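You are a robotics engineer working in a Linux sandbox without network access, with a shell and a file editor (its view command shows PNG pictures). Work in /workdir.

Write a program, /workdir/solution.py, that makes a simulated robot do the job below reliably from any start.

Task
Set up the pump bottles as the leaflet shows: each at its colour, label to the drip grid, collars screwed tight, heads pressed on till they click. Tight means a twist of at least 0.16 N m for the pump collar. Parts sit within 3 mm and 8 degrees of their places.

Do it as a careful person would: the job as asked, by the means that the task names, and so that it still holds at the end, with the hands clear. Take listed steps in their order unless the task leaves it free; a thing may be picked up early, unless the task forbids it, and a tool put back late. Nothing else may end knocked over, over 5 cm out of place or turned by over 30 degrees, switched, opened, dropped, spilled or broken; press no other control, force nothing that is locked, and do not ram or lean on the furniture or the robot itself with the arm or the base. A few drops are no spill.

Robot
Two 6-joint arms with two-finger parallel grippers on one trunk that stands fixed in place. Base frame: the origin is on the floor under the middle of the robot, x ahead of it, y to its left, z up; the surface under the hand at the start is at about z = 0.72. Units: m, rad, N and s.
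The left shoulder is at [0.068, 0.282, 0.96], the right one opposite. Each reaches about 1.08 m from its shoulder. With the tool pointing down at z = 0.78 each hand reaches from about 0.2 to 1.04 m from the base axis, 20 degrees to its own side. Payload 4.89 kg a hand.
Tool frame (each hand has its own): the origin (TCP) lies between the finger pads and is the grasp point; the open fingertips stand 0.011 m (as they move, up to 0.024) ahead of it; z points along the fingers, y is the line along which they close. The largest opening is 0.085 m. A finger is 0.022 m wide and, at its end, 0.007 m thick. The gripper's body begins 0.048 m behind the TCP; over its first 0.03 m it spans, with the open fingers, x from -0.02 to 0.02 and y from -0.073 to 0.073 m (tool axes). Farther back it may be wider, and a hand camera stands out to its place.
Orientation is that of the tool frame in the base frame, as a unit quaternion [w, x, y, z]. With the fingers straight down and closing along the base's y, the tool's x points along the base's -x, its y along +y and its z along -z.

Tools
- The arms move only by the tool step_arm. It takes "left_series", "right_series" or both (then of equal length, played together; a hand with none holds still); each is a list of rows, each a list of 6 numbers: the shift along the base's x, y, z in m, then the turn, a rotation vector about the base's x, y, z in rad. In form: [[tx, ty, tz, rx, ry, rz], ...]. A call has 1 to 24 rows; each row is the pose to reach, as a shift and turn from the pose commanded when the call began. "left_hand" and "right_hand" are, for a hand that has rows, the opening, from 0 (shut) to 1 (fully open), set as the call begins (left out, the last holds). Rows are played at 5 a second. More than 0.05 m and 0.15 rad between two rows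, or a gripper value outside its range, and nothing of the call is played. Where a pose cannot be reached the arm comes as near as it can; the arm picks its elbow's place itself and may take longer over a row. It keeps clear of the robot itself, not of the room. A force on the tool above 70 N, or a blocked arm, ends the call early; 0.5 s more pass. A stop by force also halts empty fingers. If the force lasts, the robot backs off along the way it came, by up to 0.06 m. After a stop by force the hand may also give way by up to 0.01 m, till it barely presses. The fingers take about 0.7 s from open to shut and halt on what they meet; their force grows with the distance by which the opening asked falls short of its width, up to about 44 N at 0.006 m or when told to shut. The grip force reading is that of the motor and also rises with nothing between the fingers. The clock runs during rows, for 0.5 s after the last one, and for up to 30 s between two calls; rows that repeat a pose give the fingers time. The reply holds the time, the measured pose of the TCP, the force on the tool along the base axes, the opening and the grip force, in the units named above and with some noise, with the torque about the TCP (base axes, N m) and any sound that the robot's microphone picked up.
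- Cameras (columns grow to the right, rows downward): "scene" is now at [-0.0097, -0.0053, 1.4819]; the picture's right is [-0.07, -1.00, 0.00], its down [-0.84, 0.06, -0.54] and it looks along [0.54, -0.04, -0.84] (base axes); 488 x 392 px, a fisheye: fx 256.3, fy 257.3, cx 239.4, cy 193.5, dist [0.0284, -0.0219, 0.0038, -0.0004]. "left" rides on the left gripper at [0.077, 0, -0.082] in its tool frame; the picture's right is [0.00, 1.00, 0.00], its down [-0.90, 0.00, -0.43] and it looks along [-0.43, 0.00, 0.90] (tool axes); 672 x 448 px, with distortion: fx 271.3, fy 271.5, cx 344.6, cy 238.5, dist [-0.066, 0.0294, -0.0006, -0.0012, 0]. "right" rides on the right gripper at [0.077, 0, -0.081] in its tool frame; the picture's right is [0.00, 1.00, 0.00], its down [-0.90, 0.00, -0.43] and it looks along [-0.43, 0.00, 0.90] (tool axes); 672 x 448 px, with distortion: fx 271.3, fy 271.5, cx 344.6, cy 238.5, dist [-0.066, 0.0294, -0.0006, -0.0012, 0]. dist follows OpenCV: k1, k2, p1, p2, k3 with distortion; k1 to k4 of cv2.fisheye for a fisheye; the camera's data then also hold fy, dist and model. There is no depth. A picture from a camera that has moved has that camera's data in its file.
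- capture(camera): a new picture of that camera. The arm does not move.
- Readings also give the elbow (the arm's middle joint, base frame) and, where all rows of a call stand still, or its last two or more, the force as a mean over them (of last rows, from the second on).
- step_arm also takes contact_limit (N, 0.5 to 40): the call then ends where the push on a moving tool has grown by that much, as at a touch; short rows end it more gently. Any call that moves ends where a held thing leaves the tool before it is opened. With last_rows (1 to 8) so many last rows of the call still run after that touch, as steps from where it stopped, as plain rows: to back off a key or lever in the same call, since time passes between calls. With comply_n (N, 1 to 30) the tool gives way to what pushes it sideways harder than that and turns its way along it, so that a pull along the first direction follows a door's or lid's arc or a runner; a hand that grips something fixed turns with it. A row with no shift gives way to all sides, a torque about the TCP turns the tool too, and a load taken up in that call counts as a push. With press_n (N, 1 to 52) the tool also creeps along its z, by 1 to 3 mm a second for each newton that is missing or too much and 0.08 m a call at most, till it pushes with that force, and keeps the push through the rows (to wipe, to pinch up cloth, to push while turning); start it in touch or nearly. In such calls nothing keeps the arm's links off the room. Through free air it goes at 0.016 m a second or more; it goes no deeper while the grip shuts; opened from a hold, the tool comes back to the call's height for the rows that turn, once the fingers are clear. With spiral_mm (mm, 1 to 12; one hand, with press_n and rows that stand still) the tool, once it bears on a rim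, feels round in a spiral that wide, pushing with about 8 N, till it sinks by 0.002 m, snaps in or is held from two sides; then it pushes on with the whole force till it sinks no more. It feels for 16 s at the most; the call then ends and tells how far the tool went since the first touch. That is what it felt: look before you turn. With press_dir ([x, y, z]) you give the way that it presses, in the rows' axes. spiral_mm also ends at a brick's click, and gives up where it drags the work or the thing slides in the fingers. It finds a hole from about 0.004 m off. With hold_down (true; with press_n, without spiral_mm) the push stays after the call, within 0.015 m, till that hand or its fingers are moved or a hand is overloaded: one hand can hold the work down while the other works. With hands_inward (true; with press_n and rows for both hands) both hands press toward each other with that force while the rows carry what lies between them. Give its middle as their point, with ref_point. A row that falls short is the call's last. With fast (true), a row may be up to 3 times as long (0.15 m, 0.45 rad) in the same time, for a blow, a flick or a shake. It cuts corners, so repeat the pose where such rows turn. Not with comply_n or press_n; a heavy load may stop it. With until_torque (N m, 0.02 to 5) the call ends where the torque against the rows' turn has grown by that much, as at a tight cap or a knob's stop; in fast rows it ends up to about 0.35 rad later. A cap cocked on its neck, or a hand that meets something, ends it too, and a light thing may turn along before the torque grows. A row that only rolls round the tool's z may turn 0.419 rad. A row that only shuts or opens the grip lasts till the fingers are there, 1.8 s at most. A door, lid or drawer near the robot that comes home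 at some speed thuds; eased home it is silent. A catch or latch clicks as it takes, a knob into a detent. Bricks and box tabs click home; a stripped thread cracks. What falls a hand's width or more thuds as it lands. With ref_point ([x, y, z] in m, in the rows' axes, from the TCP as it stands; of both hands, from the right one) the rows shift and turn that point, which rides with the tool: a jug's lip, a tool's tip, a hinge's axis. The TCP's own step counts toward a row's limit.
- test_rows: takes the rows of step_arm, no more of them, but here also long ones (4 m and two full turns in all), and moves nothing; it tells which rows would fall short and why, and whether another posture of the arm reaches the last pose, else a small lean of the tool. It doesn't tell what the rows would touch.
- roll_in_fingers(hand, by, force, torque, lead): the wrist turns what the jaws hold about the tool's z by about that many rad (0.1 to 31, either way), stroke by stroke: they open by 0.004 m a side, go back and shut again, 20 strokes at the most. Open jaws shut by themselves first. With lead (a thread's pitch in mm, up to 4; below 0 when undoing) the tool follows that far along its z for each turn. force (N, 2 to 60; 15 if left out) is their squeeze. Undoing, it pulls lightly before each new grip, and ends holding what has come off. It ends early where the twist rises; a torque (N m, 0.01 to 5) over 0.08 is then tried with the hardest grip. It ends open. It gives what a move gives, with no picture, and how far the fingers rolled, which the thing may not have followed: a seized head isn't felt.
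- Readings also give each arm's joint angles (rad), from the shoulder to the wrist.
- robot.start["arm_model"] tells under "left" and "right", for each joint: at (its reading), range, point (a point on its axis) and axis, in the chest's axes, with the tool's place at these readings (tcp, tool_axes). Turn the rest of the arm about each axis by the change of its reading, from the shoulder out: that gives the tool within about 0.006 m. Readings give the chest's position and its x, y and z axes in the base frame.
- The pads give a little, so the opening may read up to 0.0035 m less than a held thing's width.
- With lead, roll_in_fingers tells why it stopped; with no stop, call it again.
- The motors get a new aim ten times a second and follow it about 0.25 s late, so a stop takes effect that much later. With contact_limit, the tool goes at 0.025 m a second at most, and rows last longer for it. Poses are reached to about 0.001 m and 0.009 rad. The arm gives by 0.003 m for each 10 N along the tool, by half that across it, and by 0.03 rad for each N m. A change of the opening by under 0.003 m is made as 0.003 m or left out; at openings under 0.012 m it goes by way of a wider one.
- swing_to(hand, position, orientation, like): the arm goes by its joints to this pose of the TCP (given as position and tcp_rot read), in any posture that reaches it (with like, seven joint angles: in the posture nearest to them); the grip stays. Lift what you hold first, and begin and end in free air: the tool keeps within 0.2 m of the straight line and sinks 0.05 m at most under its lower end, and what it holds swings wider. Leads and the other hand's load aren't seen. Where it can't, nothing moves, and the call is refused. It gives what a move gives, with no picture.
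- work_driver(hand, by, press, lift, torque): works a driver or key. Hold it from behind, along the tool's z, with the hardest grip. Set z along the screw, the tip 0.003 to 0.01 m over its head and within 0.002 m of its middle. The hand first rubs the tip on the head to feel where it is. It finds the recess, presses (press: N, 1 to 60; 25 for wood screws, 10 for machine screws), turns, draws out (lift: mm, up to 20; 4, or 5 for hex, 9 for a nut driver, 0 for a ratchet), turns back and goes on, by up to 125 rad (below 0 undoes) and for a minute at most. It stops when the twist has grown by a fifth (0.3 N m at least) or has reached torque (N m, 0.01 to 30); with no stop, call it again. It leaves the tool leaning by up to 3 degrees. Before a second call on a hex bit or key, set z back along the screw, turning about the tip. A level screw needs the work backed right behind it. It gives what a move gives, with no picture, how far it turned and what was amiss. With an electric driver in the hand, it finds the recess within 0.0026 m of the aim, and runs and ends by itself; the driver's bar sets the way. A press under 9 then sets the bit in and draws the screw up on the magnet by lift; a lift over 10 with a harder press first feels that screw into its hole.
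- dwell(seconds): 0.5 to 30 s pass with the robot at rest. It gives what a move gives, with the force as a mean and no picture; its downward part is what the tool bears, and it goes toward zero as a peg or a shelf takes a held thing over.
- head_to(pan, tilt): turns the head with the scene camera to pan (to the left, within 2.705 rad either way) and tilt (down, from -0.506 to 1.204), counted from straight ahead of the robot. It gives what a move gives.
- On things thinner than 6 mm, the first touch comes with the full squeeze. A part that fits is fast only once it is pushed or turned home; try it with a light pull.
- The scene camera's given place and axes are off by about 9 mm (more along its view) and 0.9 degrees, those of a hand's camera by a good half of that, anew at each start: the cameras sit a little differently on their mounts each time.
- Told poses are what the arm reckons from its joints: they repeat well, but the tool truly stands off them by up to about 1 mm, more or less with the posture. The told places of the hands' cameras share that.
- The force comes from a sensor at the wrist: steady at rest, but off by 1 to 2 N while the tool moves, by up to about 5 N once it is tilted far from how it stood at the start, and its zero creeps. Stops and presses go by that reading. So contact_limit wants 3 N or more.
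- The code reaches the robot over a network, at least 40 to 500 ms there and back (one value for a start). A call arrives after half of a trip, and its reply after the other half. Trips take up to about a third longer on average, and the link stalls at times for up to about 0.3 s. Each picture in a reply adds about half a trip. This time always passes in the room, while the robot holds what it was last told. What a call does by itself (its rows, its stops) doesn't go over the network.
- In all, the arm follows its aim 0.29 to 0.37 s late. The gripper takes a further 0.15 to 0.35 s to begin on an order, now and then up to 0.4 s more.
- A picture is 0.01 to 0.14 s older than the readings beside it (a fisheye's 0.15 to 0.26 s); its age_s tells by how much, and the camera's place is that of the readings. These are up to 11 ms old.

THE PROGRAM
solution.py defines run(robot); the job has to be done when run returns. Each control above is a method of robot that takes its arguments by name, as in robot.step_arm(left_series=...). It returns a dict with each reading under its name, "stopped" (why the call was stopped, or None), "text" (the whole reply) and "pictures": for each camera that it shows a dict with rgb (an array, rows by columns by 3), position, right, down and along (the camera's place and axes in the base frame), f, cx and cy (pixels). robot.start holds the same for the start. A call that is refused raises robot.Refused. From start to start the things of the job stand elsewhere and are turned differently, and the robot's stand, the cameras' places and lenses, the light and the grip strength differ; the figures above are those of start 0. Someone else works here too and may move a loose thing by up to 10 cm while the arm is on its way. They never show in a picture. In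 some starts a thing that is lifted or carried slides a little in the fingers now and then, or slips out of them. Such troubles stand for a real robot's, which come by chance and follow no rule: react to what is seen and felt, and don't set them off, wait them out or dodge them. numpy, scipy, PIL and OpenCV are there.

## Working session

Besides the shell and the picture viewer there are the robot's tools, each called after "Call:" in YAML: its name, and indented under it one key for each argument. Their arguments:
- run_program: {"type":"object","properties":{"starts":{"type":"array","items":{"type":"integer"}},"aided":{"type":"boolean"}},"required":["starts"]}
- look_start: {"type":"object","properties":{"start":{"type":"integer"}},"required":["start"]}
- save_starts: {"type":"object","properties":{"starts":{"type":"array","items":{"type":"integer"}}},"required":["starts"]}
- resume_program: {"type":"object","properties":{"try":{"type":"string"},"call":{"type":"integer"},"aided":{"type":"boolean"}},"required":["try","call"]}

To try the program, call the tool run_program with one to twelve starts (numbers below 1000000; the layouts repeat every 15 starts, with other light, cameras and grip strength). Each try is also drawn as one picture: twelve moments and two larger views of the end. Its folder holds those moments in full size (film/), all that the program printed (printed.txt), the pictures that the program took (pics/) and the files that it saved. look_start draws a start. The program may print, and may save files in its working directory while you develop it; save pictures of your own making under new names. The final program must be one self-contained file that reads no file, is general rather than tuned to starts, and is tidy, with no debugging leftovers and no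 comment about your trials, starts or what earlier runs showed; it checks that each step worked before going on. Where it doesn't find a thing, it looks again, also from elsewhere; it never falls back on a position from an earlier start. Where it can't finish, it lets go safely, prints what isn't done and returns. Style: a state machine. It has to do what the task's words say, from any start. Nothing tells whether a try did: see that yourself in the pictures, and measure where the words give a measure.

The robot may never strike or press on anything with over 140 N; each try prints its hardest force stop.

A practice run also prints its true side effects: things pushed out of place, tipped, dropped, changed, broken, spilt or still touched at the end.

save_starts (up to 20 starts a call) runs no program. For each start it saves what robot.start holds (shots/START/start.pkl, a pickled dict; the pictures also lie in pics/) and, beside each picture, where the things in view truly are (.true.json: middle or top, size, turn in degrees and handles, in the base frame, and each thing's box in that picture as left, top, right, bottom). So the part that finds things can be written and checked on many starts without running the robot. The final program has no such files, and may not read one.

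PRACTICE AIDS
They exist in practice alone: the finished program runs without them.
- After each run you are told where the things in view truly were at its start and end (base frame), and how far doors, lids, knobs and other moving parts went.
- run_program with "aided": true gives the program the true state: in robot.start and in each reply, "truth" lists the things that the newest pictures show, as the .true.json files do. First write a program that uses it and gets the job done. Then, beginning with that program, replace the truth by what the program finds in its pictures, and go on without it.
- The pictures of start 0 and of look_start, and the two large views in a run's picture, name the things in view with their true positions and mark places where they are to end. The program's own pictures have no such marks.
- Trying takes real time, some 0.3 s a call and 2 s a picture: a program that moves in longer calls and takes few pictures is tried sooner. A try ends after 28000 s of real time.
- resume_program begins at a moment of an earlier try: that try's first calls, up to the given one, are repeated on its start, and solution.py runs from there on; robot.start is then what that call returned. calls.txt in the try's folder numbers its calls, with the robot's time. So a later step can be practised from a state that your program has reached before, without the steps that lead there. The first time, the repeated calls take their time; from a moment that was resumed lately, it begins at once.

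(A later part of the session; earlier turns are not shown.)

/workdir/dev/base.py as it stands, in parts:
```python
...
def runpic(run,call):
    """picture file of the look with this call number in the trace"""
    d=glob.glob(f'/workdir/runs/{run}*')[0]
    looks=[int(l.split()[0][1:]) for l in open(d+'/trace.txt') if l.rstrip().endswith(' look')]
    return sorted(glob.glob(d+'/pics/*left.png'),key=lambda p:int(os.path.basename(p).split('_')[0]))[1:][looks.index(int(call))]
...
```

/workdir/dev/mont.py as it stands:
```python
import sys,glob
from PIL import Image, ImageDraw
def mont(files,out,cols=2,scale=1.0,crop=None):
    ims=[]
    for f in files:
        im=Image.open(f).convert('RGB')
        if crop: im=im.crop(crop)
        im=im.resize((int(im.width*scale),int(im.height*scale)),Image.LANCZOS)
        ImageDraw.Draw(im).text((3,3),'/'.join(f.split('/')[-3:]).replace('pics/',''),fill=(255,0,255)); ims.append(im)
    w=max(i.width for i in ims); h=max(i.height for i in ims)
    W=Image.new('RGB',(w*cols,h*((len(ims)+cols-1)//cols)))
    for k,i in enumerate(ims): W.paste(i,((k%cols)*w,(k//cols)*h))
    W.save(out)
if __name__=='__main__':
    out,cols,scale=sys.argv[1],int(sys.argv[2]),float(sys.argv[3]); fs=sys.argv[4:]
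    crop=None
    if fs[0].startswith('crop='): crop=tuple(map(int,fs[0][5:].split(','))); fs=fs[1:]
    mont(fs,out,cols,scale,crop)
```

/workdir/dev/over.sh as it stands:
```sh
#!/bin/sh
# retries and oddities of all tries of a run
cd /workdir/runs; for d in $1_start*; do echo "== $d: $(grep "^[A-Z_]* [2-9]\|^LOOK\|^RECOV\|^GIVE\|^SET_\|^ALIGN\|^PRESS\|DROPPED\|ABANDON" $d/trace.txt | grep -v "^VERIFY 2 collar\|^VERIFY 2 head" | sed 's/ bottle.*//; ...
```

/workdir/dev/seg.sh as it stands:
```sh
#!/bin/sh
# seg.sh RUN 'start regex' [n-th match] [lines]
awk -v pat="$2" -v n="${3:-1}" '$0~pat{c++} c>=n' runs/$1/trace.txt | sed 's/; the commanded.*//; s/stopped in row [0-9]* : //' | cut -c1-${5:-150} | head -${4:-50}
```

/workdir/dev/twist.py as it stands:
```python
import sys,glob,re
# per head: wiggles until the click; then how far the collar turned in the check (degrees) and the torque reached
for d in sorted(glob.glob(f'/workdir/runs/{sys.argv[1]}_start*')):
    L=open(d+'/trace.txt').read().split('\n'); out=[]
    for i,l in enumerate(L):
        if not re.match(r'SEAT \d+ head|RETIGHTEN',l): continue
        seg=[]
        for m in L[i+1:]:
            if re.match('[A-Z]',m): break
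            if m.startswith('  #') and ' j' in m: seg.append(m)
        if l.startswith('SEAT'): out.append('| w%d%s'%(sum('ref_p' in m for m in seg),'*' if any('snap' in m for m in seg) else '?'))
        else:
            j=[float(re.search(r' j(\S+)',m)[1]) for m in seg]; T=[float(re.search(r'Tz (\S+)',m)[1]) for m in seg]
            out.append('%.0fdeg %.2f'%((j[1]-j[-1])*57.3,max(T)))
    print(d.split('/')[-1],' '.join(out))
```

Call:
run_program:
  starts: [124,125,126,127,128,129,130,131,132,133,134,135]

```text
start 124: the program ran to its end; ended at 960 s after 459 calls; force stops 0; side effects: none; picture: runs/065_start124/film.png
truly, at the start (base frame, m): bamboo bottle stand middle [0.706, 0.196, 0.74], turned -118.0 degrees; teal bottle middle [0.953, 0.365, 0.781], turned -130.0 degrees; pump insert middle [0.565, -0.034, 0.786], turned -137.0 degrees; orange bottle middle [0.907, 0.309, 0.781], turned -130.0 degrees; pump insert middle [0.517, -0.079, 0.786], turned -137.0 degrees; purple bottle middle [1.0, 0.421, 0.781], turned -130.0 degrees; pump insert middle [0.47, -0.123, 0.786], turned -137.0 degrees; drip grid middle [0.861, 0.442, 0.731], turned -130.0 degrees; pump collar middle [0.506, 0.034, 0.732], turned -137.0 degrees; pump head middle [0.452, 0.092, 0.733], turned -137.0 degrees; pump collar middle [0.456, -0.012, 0.732], turned -137.0 degrees; pump head middle [0.402, 0.046, 0.733], turned -137.0 degrees; pump collar middle [0.406, -0.059, 0.732], turned -137.0 degrees; pump head middle [0.352, 0.0, 0.733], turned -137.0 degrees; pump parts tray middle [0.46, -0.016, 0.766], turned -137.0 degrees; pump bottle leaflet middle [0.868, -0.035, 0.853], turned -139.0 degrees
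truly, at the end (base frame, m): bamboo bottle stand middle [0.706, 0.196, 0.74], turned -118.0 degrees; teal bottle middle [0.769, 0.247, 0.789], turned -120.0 degrees; pump insert middle [0.734, 0.181, 0.819], turned -137.0 degrees; orange bottle middle [0.734, 0.181, 0.789], turned -120.0 degrees; pump insert middle [0.77, 0.247, 0.819], turned -138.0 degrees; purple bottle middle [0.698, 0.115, 0.789], turned -120.0 degrees; pump insert middle [0.698, 0.114, 0.819], turned -123.0 degrees; drip grid middle [0.668, 0.217, 0.739], turned -118.0 degrees; pump collar middle [0.734, 0.181, 0.842], turned -144.0 degrees; pump head middle [0.725, 0.186, 0.877], turned -120.0 degrees; pump collar middle [0.769, 0.247, 0.842], turned -144.0 degrees; pump head middle [0.761, 0.252, 0.877], turned -120.0 degrees; pump collar middle [0.698, 0.115, 0.842], turned -132.0 degrees; pump head middle [0.69, 0.119, 0.877], turned -121.0 degrees; pump bottle leaflet middle [0.868, -0.035, 0.853], turned -139.0 degrees; pump parts tray middle [0.46, -0.016, 0.766], turned -137.0 degrees
The pump bottles are set up.

start 125: the program ran to its end; ended at 952 s after 442 calls; force stops 0; side effects: none; picture: runs/065_start125/film.png
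truly, at the start (base frame, m): bamboo bottle stand middle [0.704, 0.101, 0.74], turned -143.0 degrees; teal bottle middle [0.963, 0.247, 0.781], turned -140.0 degrees; pump insert middle [0.599, -0.129, 0.786], turned -133.0 degrees; orange bottle middle [0.908, 0.2, 0.781], turned -140.0 degrees; pump insert middle [0.555, -0.177, 0.786], turned -133.0 degrees; purple bottle middle [1.019, 0.294, 0.781], turned -140.0 degrees; pump insert middle [0.51, -0.224, 0.786], turned -133.0 degrees; drip grid middle [0.902, 0.334, 0.731], turned -104.0 degrees; pump collar middle [0.534, -0.066, 0.732], turned -133.0 degrees; pump head middle [0.476, -0.012, 0.733], turned -133.0 degrees; pump collar middle [0.488, -0.116, 0.732], turned -133.0 degrees; pump head middle [0.43, -0.062, 0.733], turned -133.0 degrees; pump collar middle [0.442, -0.166, 0.732], turned -133.0 degrees; pump head middle [0.384, -0.112, 0.733], turned -133.0 degrees; pump parts tray middle [0.492, -0.119, 0.766], turned -133.0 degrees; empty bottle tray middle [0.924, 0.293, 0.728], turned -140.0 degrees
truly, at the end (base frame, m): bamboo bottle stand middle [0.704, 0.101, 0.74], turned -143.0 degrees; teal bottle middle [0.783, 0.121, 0.789], turned -145.0 degrees; pump insert middle [0.783, 0.12, 0.819], turned -152.0 degrees; orange bottle middle [0.723, 0.076, 0.789], turned -145.0 degrees; pump insert middle [0.723, 0.076, 0.819], turned -144.0 degrees; purple bottle middle [0.663, 0.031, 0.789], turned -145.0 degrees; pump insert middle [0.663, 0.031, 0.819], turned -145.0 degrees; drip grid middle [0.679, 0.136, 0.739], turned 37.0 degrees; pump collar middle [0.783, 0.121, 0.842], turned -166.0 degrees; pump head middle [0.778, 0.128, 0.877], turned -145.0 degrees; pump collar middle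 [0.723, 0.076, 0.842], turned -145.0 degrees; pump head middle [0.717, 0.084, 0.877], turned -145.0 degrees; pump collar middle [0.663, 0.031, 0.842], turned -151.0 degrees; pump head middle [0.657, 0.039, 0.877], turned -146.0 degrees; pump parts tray middle [0.492, -0.119, 0.766], turned -133.0 degrees; pump bottle leaflet middle [0.963, -0.073, 0.853], turned -136.0 degrees
The pump bottles are set up.

start 126: the program ran to its end; ended at 1009 s after 494 calls; force stops 0; side effects: none; picture: runs/065_start126/film.png
truly, at the start (base frame, m): bamboo bottle stand middle [0.724, 0.122, 0.74], turned -122.0 degrees; teal bottle middle [0.976, 0.268, 0.781], turned -138.0 degrees; pump insert middle [0.6, -0.131, 0.786], turned -133.0 degrees; orange bottle middle [0.921, 0.219, 0.781], turned -138.0 degrees; pump insert middle [0.556, -0.179, 0.786], turned -133.0 degrees; purple bottle middle [1.03, 0.316, 0.781], turned -138.0 degrees; pump insert middle [0.512, -0.227, 0.786], turned -133.0 degrees; drip grid middle [0.896, 0.357, 0.731], turned -138.0 degrees; pump collar middle [0.536, -0.068, 0.732], turned -133.0 degrees; pump head middle [0.477, -0.014, 0.733], turned -133.0 degrees; pump collar middle [0.49, -0.118, 0.732], turned -133.0 degrees; pump head middle [0.431, -0.064, 0.733], turned -133.0 degrees; pump collar middle [0.444, -0.168, 0.732], turned -133.0 degrees; pump head middle [0.385, -0.114, 0.733], turned -133.0 degrees; pump parts tray middle [0.493, -0.122, 0.766], turned -133.0 degrees; pump bottle leaflet middle [0.967, -0.129, 0.853], turned -132.0 degrees
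truly, at the end (base frame, m): bamboo bottle stand middle [0.724, 0.123, 0.74], turned -122.0 degrees; teal bottle middle [0.79, 0.169, 0.789], turned -123.0 degrees; pump insert middle [0.791, 0.169, 0.819], turned -126.0 degrees; orange bottle middle [0.751, 0.106, 0.789], turned -124.0 degrees; pump insert middle [0.751, 0.106, 0.819], turned -105.0 degrees; purple bottle middle [0.711, 0.042, 0.789], turned -123.0 degrees; pump insert middle [0.711, 0.042, 0.819], turned -121.0 degrees; drip grid middle [0.687, 0.145, 0.739], turned -122.0 degrees; pump collar middle [0.79, 0.169, 0.842], turned -144.0 degrees; pump head middle [0.783, 0.175, 0.877], turned -125.0 degrees; pump collar middle [0.751, 0.106, 0.842], turned -129.0 degrees; pump head middle [0.743, 0.111, 0.877], turned -124.0 degrees; pump collar middle [0.711, 0.042, 0.842], turned -130.0 degrees; pump head middle [0.703, 0.047, 0.878], turned -124.0 degrees; pump bottle leaflet middle [0.967, -0.129, 0.853], turned -132.0 degrees; pump parts tray middle [0.493, -0.122, 0.766], turned -133.0 degrees
The pump bottles are set up.

start 127: the program ran to its end; ended at 1069 s after 522 calls; force stops 0; side effects: none; picture: runs/065_start127/film.png
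truly, at the start (base frame, m): bamboo bottle stand middle [0.769, 0.067, 0.74], turned -127.0 degrees; teal bottle middle [1.027, 0.215, 0.781], turned -136.0 degrees; pump insert middle [0.64, -0.167, 0.786], turned -131.0 degrees; orange bottle middle [0.974, 0.165, 0.781], turned -136.0 degrees; pump insert middle [0.598, -0.216, 0.786], turned -131.0 degrees; purple bottle middle [1.079, 0.266, 0.781], turned -136.0 degrees; pump insert middle [0.555, -0.265, 0.786], turned -131.0 degrees; drip grid middle [0.943, 0.302, 0.731], turned -136.0 degrees; pump collar middle [0.575, -0.106, 0.732], turned -131.0 degrees; pump head middle [0.515, -0.054, 0.733], turned -131.0 degrees; pump collar middle [0.53, -0.157, 0.732], turned -131.0 degrees; pump head middle [0.47, -0.105, 0.733], turned -131.0 degrees; pump collar middle [0.485, -0.209, 0.732], turned -131.0 degrees; pump head middle [0.425, -0.156, 0.733], turned -131.0 degrees; pump parts tray middle [0.534, -0.161, 0.766], turned -131.0 degrees
truly, at the end (base frame, m): bamboo bottle stand middle [0.77, 0.067, 0.74], turned -127.0 degrees; teal bottle middle [0.84, 0.107, 0.789], turned -129.0 degrees; pump insert middle [0.841, 0.107, 0.819], turned -141.0 degrees; orange bottle middle [0.795, 0.047, 0.789], turned -128.0 degrees; pump insert middle [0.795, 0.047, 0.819], turned -127.0 degrees; purple bottle middle [0.75, -0.012, 0.789], turned -128.0 degrees; pump insert middle [0.75, -0.012, 0.819], turned -93.0 degrees; drip grid middle [0.736, 0.093, 0.739], turned -127.0 degrees; pump collar middle [0.84, 0.107, 0.842], turned -148.0 degrees; pump head middle [0.833, 0.113, 0.877], turned -129.0 degrees; pump collar middle [0.795, 0.047, 0.842], turned -133.0 degrees; pump head middle [0.788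, 0.053, 0.877], turned -129.0 degrees; pump collar middle [0.75, -0.012, 0.842], turned -131.0 degrees; pump head middle [0.743, -0.006, 0.877], turned -131.0 degrees; pump bottle leaflet middle [0.986, -0.138, 0.853], turned -130.0 degrees; pump parts tray middle [0.534, -0.161, 0.766], turned -131.0 degrees
The pump bottles are set up.

start 128: the program ran to its end; ended at 701 s after 172 calls; force stops 0; side effects: none; picture: runs/065_start128/film.png
truly, at the start (base frame, m): bamboo bottle stand middle [0.669, 0.125, 0.74], turned -101.0 degrees; teal bottle middle [0.995, 0.269, 0.781], turned -129.0 degrees; pump insert middle [0.6, -0.139, 0.786], turned -137.0 degrees; orange bottle middle [0.949, 0.212, 0.781], turned -129.0 degrees; pump insert middle [0.552, -0.183, 0.786], turned -137.0 degrees; purple bottle middle [1.04, 0.325, 0.781], turned -129.0 degrees; pump insert middle [0.504, -0.227, 0.786], turned -137.0 degrees; drip grid middle [0.901, 0.344, 0.731], turned -129.0 degrees; pump collar middle [0.541, -0.07, 0.732], turned -137.0 degrees; pump head middle [0.486, -0.012, 0.733], turned -137.0 degrees; pump collar middle [0.514, -0.129, 0.732], turned -79.0 degrees; pump head middle [0.437, -0.058, 0.733], turned -137.0 degrees; pump collar middle [0.441, -0.163, 0.732], turned -137.0 degrees; pump head middle [0.387, -0.105, 0.733], turned -137.0 degrees; pump parts tray middle [0.494, -0.12, 0.766], turned -137.0 degrees
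truly, at the end (base frame, m): bamboo bottle stand middle [0.668, 0.125, 0.74], turned -101.0 degrees; teal bottle middle [0.995, 0.269, 0.781], turned -129.0 degrees; pump insert middle [0.6, -0.139, 0.786], turned -137.0 degrees; orange bottle middle [0.949, 0.212, 0.781], turned -129.0 degrees; pump insert middle [0.552, -0.183, 0.786], turned -137.0 degrees; purple bottle middle [1.04, 0.325, 0.781], turned -129.0 degrees; pump insert middle [0.504, -0.227, 0.786], turned -137.0 degrees; drip grid middle [0.888, 0.219, 0.741], turned -58.0 degrees; pump collar middle [0.541, -0.07, 0.732], turned -137.0 degrees; pump head middle [0.486, -0.012, 0.733], turned -137.0 degrees; pump collar middle [0.514, -0.129, 0.732], turned -79.0 degrees; pump head middle [0.437, -0.058, 0.733], turned -137.0 degrees; pump collar middle [0.441, -0.163, 0.732], turned -137.0 degrees; pump head middle [0.387, -0.105, 0.733], turned -137.0 degrees; empty bottle tray middle [0.948, 0.306, 0.728], turned -129.0 degrees
Interrupted in CARRY: stopped in row 10 (left hand): the held thing left the tool; the commanded pose is now the measured one
Not done: drip grid in its frame; teal bottle at its tab; orange bottle at its tab; purple bottle at its tab; insert in the teal bottle; insert in the orange bottle; insert in the purple bottle; collar tight on the teal bottle; collar tight on the orange bottle; collar tight on the purple bottle; head clicked onto the teal bottle; head clicked onto the orange bottle; head clicked onto the purple bottle

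start 129: the program ran to its end; ended at 966 s after 467 calls; force stops 0; side effects: none; picture: runs/065_start129/film.png
truly, at the start (base frame, m): bamboo bottle stand middle [0.733, 0.03, 0.74], turned -141.0 degrees; teal bottle middle [1.032, 0.231, 0.781], turned -138.0 degrees; pump insert middle [0.639, -0.172, 0.786], turned -135.0 degrees; orange bottle middle [0.978, 0.183, 0.781], turned -138.0 degrees; pump insert middle [0.593, -0.218, 0.786], turned -135.0 degrees; purple bottle middle [1.086, 0.28, 0.781], turned -138.0 degrees; pump insert middle [0.547, -0.264, 0.786], turned -135.0 degrees; drip grid middle [0.952, 0.321, 0.731], turned -138.0 degrees; pump collar middle [0.577, -0.106, 0.732], turned -135.0 degrees; pump head middle [0.521, -0.05, 0.733], turned -135.0 degrees; pump collar middle [0.529, -0.154, 0.732], turned -135.0 degrees; pump head middle [0.473, -0.098, 0.733], turned -135.0 degrees; pump collar middle [0.481, -0.202, 0.732], turned -135.0 degrees; pump head middle [0.425, -0.146, 0.733], turned -135.0 degrees; pump parts tray middle [0.532, -0.158, 0.766], turned -135.0 degrees
truly, at the end (base frame, m): bamboo bottle stand middle [0.733, 0.03, 0.74], turned -141.0 degrees; teal bottle middle [0.811, 0.052, 0.789], turned -142.0 degrees; pump insert middle [0.811, 0.052, 0.819], turned -143.0 degrees; orange bottle middle [0.753, 0.005, 0.789], turned -142.0 degrees; pump insert middle [0.753, 0.005, 0.819], turned -143.0 degrees; purple bottle middle [0.694, -0.042, 0.789], turned -142.0 degrees; pump insert middle [0.694, -0.042, 0.819], turned -142.0 degrees; drip grid middle [0.706, 0.063, 0.739], turned -141.0 degrees; pump collar middle [0.811, 0.052, 0.842], turned -166.0 degrees; pump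 head middle [0.805, 0.06, 0.877], turned -144.0 degrees; pump collar middle [0.753, 0.005, 0.842], turned -150.0 degrees; pump head middle [0.747, 0.013, 0.877], turned -143.0 degrees; pump collar middle [0.694, -0.042, 0.842], turned -152.0 degrees; pump head middle [0.688, -0.034, 0.877], turned -143.0 degrees; pump parts tray middle [0.532, -0.158, 0.766], turned -135.0 degrees; pump bottle leaflet middle [0.994, -0.132, 0.853], turned -140.0 degrees
The pump bottles are set up.

start 130: the program ran to its end; ended at 969 s after 454 calls; force stops 0; side effects: none; picture: runs/065_start130/film.png
truly, at the start (base frame, m): bamboo bottle stand middle [0.733, 0.207, 0.74], turned -124.0 degrees; teal bottle middle [0.948, 0.366, 0.781], turned -136.0 degrees; pump insert middle [0.569, -0.032, 0.786], turned -136.0 degrees; orange bottle middle [0.895, 0.316, 0.781], turned -136.0 degrees; pump insert middle [0.523, -0.078, 0.786], turned -136.0 degrees; purple bottle middle [1.001, 0.417, 0.781], turned -136.0 degrees; pump insert middle [0.476, -0.123, 0.786], turned -136.0 degrees; drip grid middle [0.855, 0.435, 0.731], turned -147.0 degrees; pump collar middle [0.509, 0.034, 0.732], turned -136.0 degrees; pump head middle [0.453, 0.091, 0.733], turned -136.0 degrees; pump collar middle [0.46, -0.013, 0.732], turned -136.0 degrees; pump head middle [0.404, 0.044, 0.733], turned -136.0 degrees; pump collar middle [0.411, -0.061, 0.732], turned -136.0 degrees; pump head middle [0.356, -0.004, 0.733], turned -136.0 degrees; pump parts tray middle [0.463, -0.017, 0.766], turned -136.0 degrees
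truly, at the end (base frame, m): bamboo bottle stand middle [0.733, 0.207, 0.74], turned -124.0 degrees; teal bottle middle [0.802, 0.251, 0.789], turned -126.0 degrees; pump insert middle [0.76, 0.189, 0.819], turned -144.0 degrees; orange bottle middle [0.76, 0.189, 0.789], turned -125.0 degrees; pump insert middle [0.801, 0.25, 0.819], turned -139.0 degrees; purple bottle middle [0.717, 0.127, 0.789], turned -126.0 degrees; pump insert middle [0.717, 0.127, 0.819], turned -127.0 degrees; drip grid middle [0.698, 0.231, 0.739], turned -124.0 degrees; pump collar middle [0.76, 0.189, 0.842], turned -150.0 degrees; pump head middle [0.752, 0.195, 0.877], turned -126.0 degrees; pump collar middle [0.802, 0.251, 0.842], turned -149.0 degrees; pump head middle [0.794, 0.256, 0.877], turned -126.0 degrees; pump collar middle [0.717, 0.127, 0.842], turned -133.0 degrees; pump head middle [0.71, 0.132, 0.877], turned -128.0 degrees; pump bottle leaflet middle [0.923, -0.018, 0.853], turned -127.0 degrees; tile sponge middle [1.068, -0.134, 0.997]
The pump bottles are set up.

start 131: the program ran to its end; ended at 1228 s after 493 calls; force stops 0; side effects: none; picture: runs/065_start131/film.png
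truly, at the start (base frame, m): bamboo bottle stand middle [0.776, 0.131, 0.74], turned -151.0 degrees; teal bottle middle [1.063, 0.284, 0.781], turned -124.0 degrees; pump insert middle [0.668, -0.127, 0.786], turned -130.0 degrees; orange bottle middle [1.023, 0.224, 0.781], turned -124.0 degrees; pump insert middle [0.625, -0.177, 0.786], turned -130.0 degrees; purple bottle middle [1.104, 0.345, 0.781], turned -124.0 degrees; pump insert middle [0.583, -0.226, 0.786], turned -130.0 degrees; drip grid middle [0.963, 0.351, 0.731], turned -124.0 degrees; pump collar middle [0.601, -0.067, 0.732], turned -130.0 degrees; pump head middle [0.54, -0.015, 0.733], turned -130.0 degrees; pump collar middle [0.557, -0.118, 0.732], turned -130.0 degrees; pump head middle [0.496, -0.067, 0.733], turned -130.0 degrees; pump collar middle [0.513, -0.17, 0.732], turned -130.0 degrees; pump head middle [0.452, -0.119, 0.733], turned -130.0 degrees; pump parts tray middle [0.561, -0.122, 0.766], turned -130.0 degrees; pump bottle leaflet middle [0.997, -0.128, 0.853], turned -135.0 degrees
truly, at the end (base frame, m): bamboo bottle stand middle [0.776, 0.131, 0.74], turned -151.0 degrees; teal bottle middle [0.857, 0.139, 0.789], turned -153.0 degrees; pump insert middle [0.858, 0.139, 0.819], turned -166.0 degrees; orange bottle middle [0.792, 0.103, 0.789], turned -153.0 degrees; pump insert middle [0.792, 0.103, 0.819], turned -168.0 degrees; purple bottle middle [0.726, 0.067, 0.789], turned -153.0 degrees; pump insert middle [0.725, 0.066, 0.819], turned -151.0 degrees; drip grid middle [0.756, 0.168, 0.739], turned -151.0 degrees; pump collar middle [0.857, 0.139, 0.842], turned -173.0 degrees; pump head middle [0.853, 0.148, 0.877], turned -154.0 degrees; pump collar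 middle [0.792, 0.103, 0.842], turned -175.0 degrees; pump head middle [0.788, 0.111, 0.877], turned -155.0 degrees; pump collar middle [0.726, 0.067, 0.842], turned -156.0 degrees; pump head middle [0.721, 0.075, 0.877], turned -153.0 degrees; pump parts tray middle [0.561, -0.122, 0.766], turned -130.0 degrees; pump bottle leaflet middle [0.997, -0.128, 0.853], turned -135.0 degrees
The pump bottles are set up.

start 132: the program ran to its end; ended at 1026 s after 458 calls; force stops 0; side effects: none; picture: runs/065_start132/film.png
truly, at the start (base frame, m): bamboo bottle stand middle [0.777, 0.053, 0.74], turned -144.0 degrees; teal bottle middle [0.999, 0.215, 0.781], turned -137.0 degrees; pump insert middle [0.639, -0.172, 0.786], turned -135.0 degrees; orange bottle middle [0.946, 0.166, 0.781], turned -137.0 degrees; pump insert middle [0.593, -0.218, 0.786], turned -135.0 degrees; purple bottle middle [1.053, 0.264, 0.781], turned -137.0 degrees; pump insert middle [0.547, -0.264, 0.786], turned -135.0 degrees; drip grid middle [0.918, 0.303, 0.731], turned -137.0 degrees; pump collar middle [0.577, -0.106, 0.732], turned -135.0 degrees; pump head middle [0.521, -0.05, 0.733], turned -135.0 degrees; pump collar middle [0.529, -0.154, 0.732], turned -135.0 degrees; pump head middle [0.473, -0.098, 0.733], turned -135.0 degrees; pump collar middle [0.481, -0.202, 0.732], turned -135.0 degrees; pump head middle [0.425, -0.146, 0.733], turned -135.0 degrees; pump parts tray middle [0.532, -0.158, 0.766], turned -135.0 degrees; empty bottle tray middle [0.959, 0.259, 0.728], turned -137.0 degrees
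truly, at the end (base frame, m): bamboo bottle stand middle [0.777, 0.053, 0.74], turned -144.0 degrees; teal bottle middle [0.857, 0.07, 0.789], turned -146.0 degrees; pump insert middle [0.857, 0.07, 0.819], turned -162.0 degrees; orange bottle middle [0.796, 0.026, 0.789], turned -146.0 degrees; pump insert middle [0.796, 0.026, 0.819], turned -150.0 degrees; purple bottle middle [0.735, -0.017, 0.789], turned -146.0 degrees; pump insert middle [0.735, -0.017, 0.819], turned -146.0 degrees; drip grid middle [0.752, 0.088, 0.739], turned -144.0 degrees; pump collar middle [0.857, 0.07, 0.842], turned -168.0 degrees; pump head middle [0.852, 0.078, 0.877], turned -148.0 degrees; pump collar middle [0.796, 0.026, 0.842], turned -153.0 degrees; pump head middle [0.79, 0.034, 0.877], turned -146.0 degrees; pump collar middle [0.735, -0.017, 0.842], turned -155.0 degrees; pump head middle [0.729, -0.009, 0.877], turned -147.0 degrees; pump bottle leaflet middle [1.001, -0.141, 0.853], turned -140.0 degrees; pump parts tray middle [0.532, -0.158, 0.766], turned -135.0 degrees
The pump bottles are set up.

start 133: the program ran to its end; ended at 1055 s after 481 calls; force stops 0; side effects: none; picture: runs/065_start133/film.png
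truly, at the start (base frame, m): bamboo bottle stand middle [0.71, 0.115, 0.74], turned -115.0 degrees; teal bottle middle [0.975, 0.304, 0.781], turned -135.0 degrees; pump insert middle [0.568, -0.101, 0.786], turned -135.0 degrees; orange bottle middle [0.924, 0.253, 0.781], turned -135.0 degrees; pump insert middle [0.522, -0.147, 0.786], turned -135.0 degrees; purple bottle middle [1.026, 0.356, 0.781], turned -135.0 degrees; pump insert middle [0.476, -0.193, 0.786], turned -135.0 degrees; drip grid middle [0.889, 0.389, 0.731], turned -135.0 degrees; pump collar middle [0.506, -0.035, 0.732], turned -135.0 degrees; pump head middle [0.45, 0.021, 0.733], turned -135.0 degrees; pump collar middle [0.458, -0.083, 0.732], turned -135.0 degrees; pump head middle [0.402, -0.027, 0.733], turned -135.0 degrees; pump collar middle [0.41, -0.132, 0.732], turned -135.0 degrees; pump head middle [0.354, -0.075, 0.733], turned -135.0 degrees; pump parts tray middle [0.462, -0.087, 0.766], turned -135.0 degrees; empty bottle tray middle [0.932, 0.347, 0.728], turned -135.0 degrees
truly, at the end (base frame, m): bamboo bottle stand middle [0.71, 0.115, 0.74], turned -115.0 degrees; teal bottle middle [0.771, 0.17, 0.789], turned -116.0 degrees; pump insert middle [0.771, 0.169, 0.819], turned -137.0 degrees; orange bottle middle [0.739, 0.102, 0.789], turned -117.0 degrees; pump insert middle [0.74, 0.102, 0.819], turned -133.0 degrees; purple bottle middle [0.708, 0.034, 0.789], turned -117.0 degrees; pump insert middle [0.708, 0.033, 0.819], turned -124.0 degrees; drip grid middle [0.672, 0.134, 0.739], turned -115.0 degrees; pump collar middle [0.771, 0.17, 0.842], turned -139.0 degrees; pump head middle [0.762, 0.174, 0.877], turned -117.0 degrees; pump collar middle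 [0.739, 0.102, 0.842], turned -124.0 degrees; pump head middle [0.731, 0.106, 0.878], turned -118.0 degrees; pump collar middle [0.708, 0.034, 0.842], turned -113.0 degrees; pump head middle [0.699, 0.038, 0.877], turned -120.0 degrees; pump bottle leaflet middle [0.884, -0.097, 0.853], turned -130.0 degrees; pump parts tray middle [0.462, -0.087, 0.766], turned -135.0 degrees
Interrupted in GRASP: stopped in row 2 (left hand): the held thing left the tool; the commanded pose is now the measured one
The pump bottles are set up.

start 134: the program ran to its end; ended at 1139 s after 464 calls; force stops 0; side effects: none; picture: runs/065_start134/film.png
truly, at the start (base frame, m): bamboo bottle stand middle [0.71, 0.143, 0.74], turned -101.0 degrees; teal bottle middle [0.989, 0.324, 0.781], turned -138.0 degrees; pump insert middle [0.568, -0.101, 0.786], turned -135.0 degrees; orange bottle middle [0.935, 0.276, 0.781], turned -138.0 degrees; pump insert middle [0.522, -0.147, 0.786], turned -135.0 degrees; purple bottle middle [1.044, 0.372, 0.781], turned -138.0 degrees; pump insert middle [0.476, -0.193, 0.786], turned -135.0 degrees; drip grid middle [0.91, 0.414, 0.731], turned -138.0 degrees; pump collar middle [0.506, -0.035, 0.732], turned -135.0 degrees; pump head middle [0.45, 0.021, 0.733], turned -135.0 degrees; pump collar middle [0.476, -0.115, 0.732], turned 90.0 degrees; pump head middle [0.402, -0.027, 0.733], turned -135.0 degrees; pump collar middle [0.41, -0.131, 0.732], turned -135.0 degrees; pump head middle [0.354, -0.075, 0.733], turned -135.0 degrees; pump parts tray middle [0.462, -0.087, 0.766], turned -135.0 degrees; pump bottle leaflet middle [0.895, -0.113, 0.853], turned -132.0 degrees
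truly, at the end (base frame, m): bamboo bottle stand middle [0.711, 0.143, 0.74], turned -101.0 degrees; teal bottle middle [0.756, 0.211, 0.789], turned -103.0 degrees; pump insert middle [0.756, 0.211, 0.819], turned -117.0 degrees; orange bottle middle [0.742, 0.137, 0.789], turned -103.0 degrees; pump insert middle [0.742, 0.138, 0.819], turned -105.0 degrees; purple bottle middle [0.728, 0.064, 0.789], turned -103.0 degrees; pump insert middle [0.728, 0.064, 0.819], turned -105.0 degrees; drip grid middle [0.669, 0.151, 0.739], turned -101.0 degrees; pump collar middle [0.756, 0.211, 0.842], turned -125.0 degrees; pump head middle [0.747, 0.213, 0.877], turned -103.0 degrees; pump collar middle [0.728, 0.064, 0.842], turned 114.0 degrees; pump head middle [0.733, 0.14, 0.877], turned -103.0 degrees; pump collar middle [0.742, 0.137, 0.842], turned -111.0 degrees; pump head middle [0.718, 0.066, 0.877], turned -103.0 degrees; pump bottle leaflet middle [0.895, -0.113, 0.853], turned -132.0 degrees; tile sponge middle [1.068, -0.205, 0.997]
The pump bottles are set up.

start 135: the program ran to its end; ended at 1190 s after 474 calls; force stops 0; side effects: none; picture: runs/065_start135/film.png
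truly, at the start (base frame, m): bamboo bottle stand middle [0.717, 0.12, 0.74], turned -105.0 degrees; teal bottle middle [1.03, 0.301, 0.781], turned -129.0 degrees; pump insert middle [0.604, -0.129, 0.786], turned -134.0 degrees; orange bottle middle [0.984, 0.244, 0.781], turned -129.0 degrees; pump insert middle [0.559, -0.176, 0.786], turned -134.0 degrees; purple bottle middle [1.075, 0.357, 0.781], turned -129.0 degrees; pump insert middle [0.513, -0.222, 0.786], turned -134.0 degrees; drip grid middle [0.936, 0.376, 0.731], turned -129.0 degrees; pump collar middle [0.542, -0.064, 0.732], turned -134.0 degrees; pump head middle [0.485, -0.009, 0.733], turned -134.0 degrees; pump collar middle [0.509, -0.116, 0.732], turned 106.0 degrees; pump head middle [0.437, -0.057, 0.733], turned -134.0 degrees; pump collar middle [0.447, -0.162, 0.732], turned -134.0 degrees; pump head middle [0.39, -0.106, 0.733], turned -134.0 degrees; pump parts tray middle [0.498, -0.116, 0.766], turned -134.0 degrees; empty bottle tray middle [0.983, 0.338, 0.728], turned -129.0 degrees
truly, at the end (base frame, m): bamboo bottle stand middle [0.716, 0.12, 0.74], turned -106.0 degrees; teal bottle middle [0.767, 0.184, 0.789], turned -107.0 degrees; pump insert middle [0.768, 0.184, 0.819], turned -118.0 degrees; orange bottle middle [0.747, 0.112, 0.789], turned -107.0 degrees; pump insert middle [0.748, 0.112, 0.819], turned -109.0 degrees; purple bottle middle [0.727, 0.04, 0.789], turned -107.0 degrees; pump insert middle [0.727, 0.039, 0.819], turned -111.0 degrees; drip grid middle [0.675, 0.132, 0.739], turned -106.0 degrees; pump collar middle [0.767, 0.184, 0.842], turned -129.0 degrees; pump head middle [0.758, 0.186, 0.877], turned -107.0 degrees; pump collar middle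 [0.727, 0.04, 0.842], turned 134.0 degrees; pump head middle [0.738, 0.115, 0.877], turned -108.0 degrees; pump collar middle [0.747, 0.112, 0.842], turned -115.0 degrees; pump head middle [0.718, 0.042, 0.877], turned -107.0 degrees; pump bottle leaflet middle [0.92, -0.138, 0.853], turned -135.0 degrees; pump parts tray middle [0.498, -0.116, 0.766], turned -134.0 degrees
The pump bottles are set up.
```

```bash
cd /workdir && dev/over.sh 065 700; python3 dev/twist.py 065
```

```text
== 065_start124: SURVEY 2 ;TAKE_STOCK 2 ;
== 065_start125: 
== 065_start126: ALIGN 1 head clicked onto teal;VERIFY 3 head clicked onto teal;
== 065_start127: RETIGHTEN 2 head clicked onto purple;VERIFY 3 head clicked onto purple;RETIGHTEN 3 head clicked onto purple;VERIFY 4 head clicked onto purple;
== 065_start128: RECOVER 1 drip grid;LOOK_AROUND 1 drip grid;CHOOSE 2 drip grid;SURVEY 2 drip grid;TAKE_STOCK 2 drip grid;CHOOSE 3 drip grid;SURVEY 3 drip grid;TAKE_STOCK 3 drip grid;CHOOSE 4 drip grid;SURVEY 4 drip grid;TAKE_STOCK 4 drip grid;CHOOSE 5 drip grid;SURVEY 5 drip grid;TAKE_STOCK 5 drip grid;CHOOSE 6 drip grid;SURVEY 6 drip grid;TAKE_STOCK 6 drip grid;CHOOSE 7 drip grid;SURVEY 7 drip grid;TAKE_STOCK 7 drip grid;CHOOSE 8 drip grid;SURVEY 8 drip grid;TAKE_STOCK 8 drip grid;CHOOSE 9 drip grid;SURVEY 9 drip grid;TAKE_STOCK 9 drip grid;GIVE_UP 0 drip grid;
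== 065_start129: 
== 065_start130: 
== 065_start131: ALIGN 1 head clicked onto orange;VERIFY 3 head clicked onto orange;
== 065_start132: 
== 065_start133: RECOVER 1 drip grid;LOOK_AROUND 1 drip grid;CHOOSE 2 drip grid;APPROACH 2 drip grid;GRASP 2 drip grid;
== 065_start134: 
== 065_start135: CARRY 2 drip grid;RECOVER 1 drip grid;
065_start124 | w3* 3deg 0.27 | w2* 3deg 0.26 | w3* 9deg 0.29
065_start125 | w2* 3deg 0.27 | w3* 3deg 0.27 | w1* 3deg 0.27
065_start126 | w2* 4deg 0.32 | w2* 3deg 0.39 | w1* 3deg 0.32
065_start127 | w2* 3deg 0.29 | w2* 3deg 0.33 | w2* 29deg 0.03 22deg 0.21 2deg 0.30
065_start128 
065_start129 | w2* 23deg 0.33 | w3* 5deg 0.34 | w2* 6deg 0.34
065_start130 | w2* 4deg 0.31 | w3* 3deg 0.31 | w2* 17deg 0.32
065_start131 | w2* 17deg 0.34 | w2* 19deg 0.30 | w2* 3deg 0.35
065_start132 | w4* 3deg 0.32 | w3* 4deg 0.29 | w1* 6deg 0.33
065_start133 | w2* 3deg 0.30 | w1* 5deg 0.32 | w3* 23deg 0.31
065_start134 | w3* 3deg 0.27 | w2* 5deg 0.26 | w2* 3deg 0.28
065_start135 | w1* 1deg 0.32 | w2* 5deg 0.28 | w2* 2deg 0.35
```

```bash
cd /workdir && dev/seg.sh 065_start128 '^CHOOSE' 1 40 220; grep -n "tumbled" runs/065_start128/trace.txt | cut -c1-200; python3 - <<'EOF'
exec(open('/workdir/dev/base.py').read())
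L=open('runs/065_start128/trace.txt').read().split('LOOK_AROUND')[1].split('TAKE_STOCK')[0]
c=re.findall(r'#(\d+) look',L); F=[runpic('065_start128',x) for x in c]; print(F)
os.system('python3 dev/mont.py dev/m1.png 3 0.9 '+' '.join(F[:3]+[F[3],F[7],F[8]]))
EOF
```

```text
CHOOSE 1 
APPROACH 1 drip grid in its frame
    plan 0.2s [901.  343.9 723.9] y51.2 l0.0 heading 51 tilt -0 stretch 0.735 roll 0.83 cost 0.8 w 36.0
  #22 t78 r14 o=45  [900.6 343.4 893.3] j0.83 F [-0.1, -0.3, -0.3] Tz 0.01 o45.1 
  #23 look
    find GRID 0.9s [900.9 344.4 724.1] y-128.8 l0.0 n298 s0.98
GRASP 1 drip grid in its frame
  #24 t84 r16  conta=5 [900.8 343.9 784.1] j0.82 F [0.1, -0.1, -0.3] Tz 0.00 o45.1 
  #25 look
    fit GRID d [-0.1 -0.1  0.3] [ 0.  0. -0.] n 298 s 0.97
    fit GRID d [-0.1 -0.1  0.3] [ 0.  0. -0.] n 596 s 0.97
  #26 t87 r10  conta=5 [900.7 344.  754. ] j0.82 F [0.1, -0.3, -0.2] Tz 0.01 o45.1 
  #27 t90 r1 o=0  [899.9 344.3 754.3] j0.82 F [-0.4, -0.2, -0.1] Tz -0.02 o36.1 
  #28 t91 r2   [901.3 344.5 784. ] j0.82 F [0.1, -0.1, -1.4] Tz -0.02 o36.1 
CARRY 1 drip grid in its frame
  #29 t93 r15   [710.8 198.5 898.4] j1.36 F [0.7, -0.1, -0.7] Tz 0.00 o0.0 heard: thud the held thing left the tool
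RECOVER 1 drip grid in its frame
  #30 t95 r3   [710.7 198.3 898.5] j1.36 F [0.3, 0.2, -0.6] Tz 0.00 o0.0 
  #31 t96 r5   [710.8 198.3 938.6] j1.36 F [0.1, 0.1, -0.7] Tz 0.00 o0.0 
LOOK_AROUND 1 drip grid in its frame
  #32 t103 r24 o=85  [711.8 204.  936.4] j-1.03 F [0.1, 0.0, -0.8] Tz 0.00 o84.7 
  #33 t106 r10 o=85  [712.6 205.6 935.7] j-1.76 F [-0.4, -0.2, -1.0] Tz 0.00 o84.7 
  #34 look
  #35 t110 r19 o=85  [641.4 206.4 922.2] j0.01 F [0.6, 0.2, -0.2] Tz 0.00 o84.7 
  #36 look
  #37 t115 r19 o=85  [711.  190.5 935.5] j1.75 F [-0.1, 0.1, -1.0] Tz 0.00 o84.7 
  #38 look
    fit STAND+0 d [-0.3  0.2  0. ] [0.  0.  0.1] n 506 s 0.93
    find GRID 1.7s 
    tumbled GRID 20.5s 
CHOOSE 2 drip grid in its frame
SURVEY 2 drip grid in its frame
  #39 t142 r19 o=85  [ 619.6  569.9 1080.4] j-0.23 F [-0.1, 0.0, -0.8] Tz 0.01 o84.7 
  #40 look
  #41 t146 r12 o=85  [ 620.1  269.9 1079.5] j-0.23 F [0.3, 0.0, -0.3] Tz -0.01 o84.7 
  #42 look
  #43 t149 r12 o=85  [ 469.9    9.8 1080.3] j-0.23 F [0.3, 0.0, -0.5] Tz 0.00 o84.7 
  #44 look
  #45 t152 r9 o=85  [ 612.3 -131.6 1079.6] j-0.18 F [0.3, 0.2, -0.3] Tz -0.02 o84.7 
  #46 look
81:    tumbled GRID 20.5s 
113:    tumbled GRID 33.1s 
145:    tumbled GRID 29.6s 
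177:    tumbled GRID 34.3s 
209:    tumbled GRID 32.1s 
241:    tumbled GRID 33.3s 
273:    tumbled GRID 16.0s 
305:    tumbled GRID 17.0s 
337:    tumbled GRID 29.1s 
369:    tumbled GRID 25.3s 
401:    tumbled GRID 14.7s 
433:    tumbled GRID 41.1s 
['/workdir/runs/065_start128/pics/044_left.png', '/workdir/runs/065_start128/pics/047_left.png', '/workdir/runs/065_start128/pics/049_left.png', '/workdir/runs/065_start128/pics/052_left.png', '/workdir/runs/065_start128/pics/054_left.png', '/workdir/runs/065_start128/pics/056_left.png', '/workdir/runs/065_start128/pics/059_left.png', '/workdir/runs/065_start128/pics/061_left.png', '/workdir/runs/065_start128/pics/063_left.png']
```

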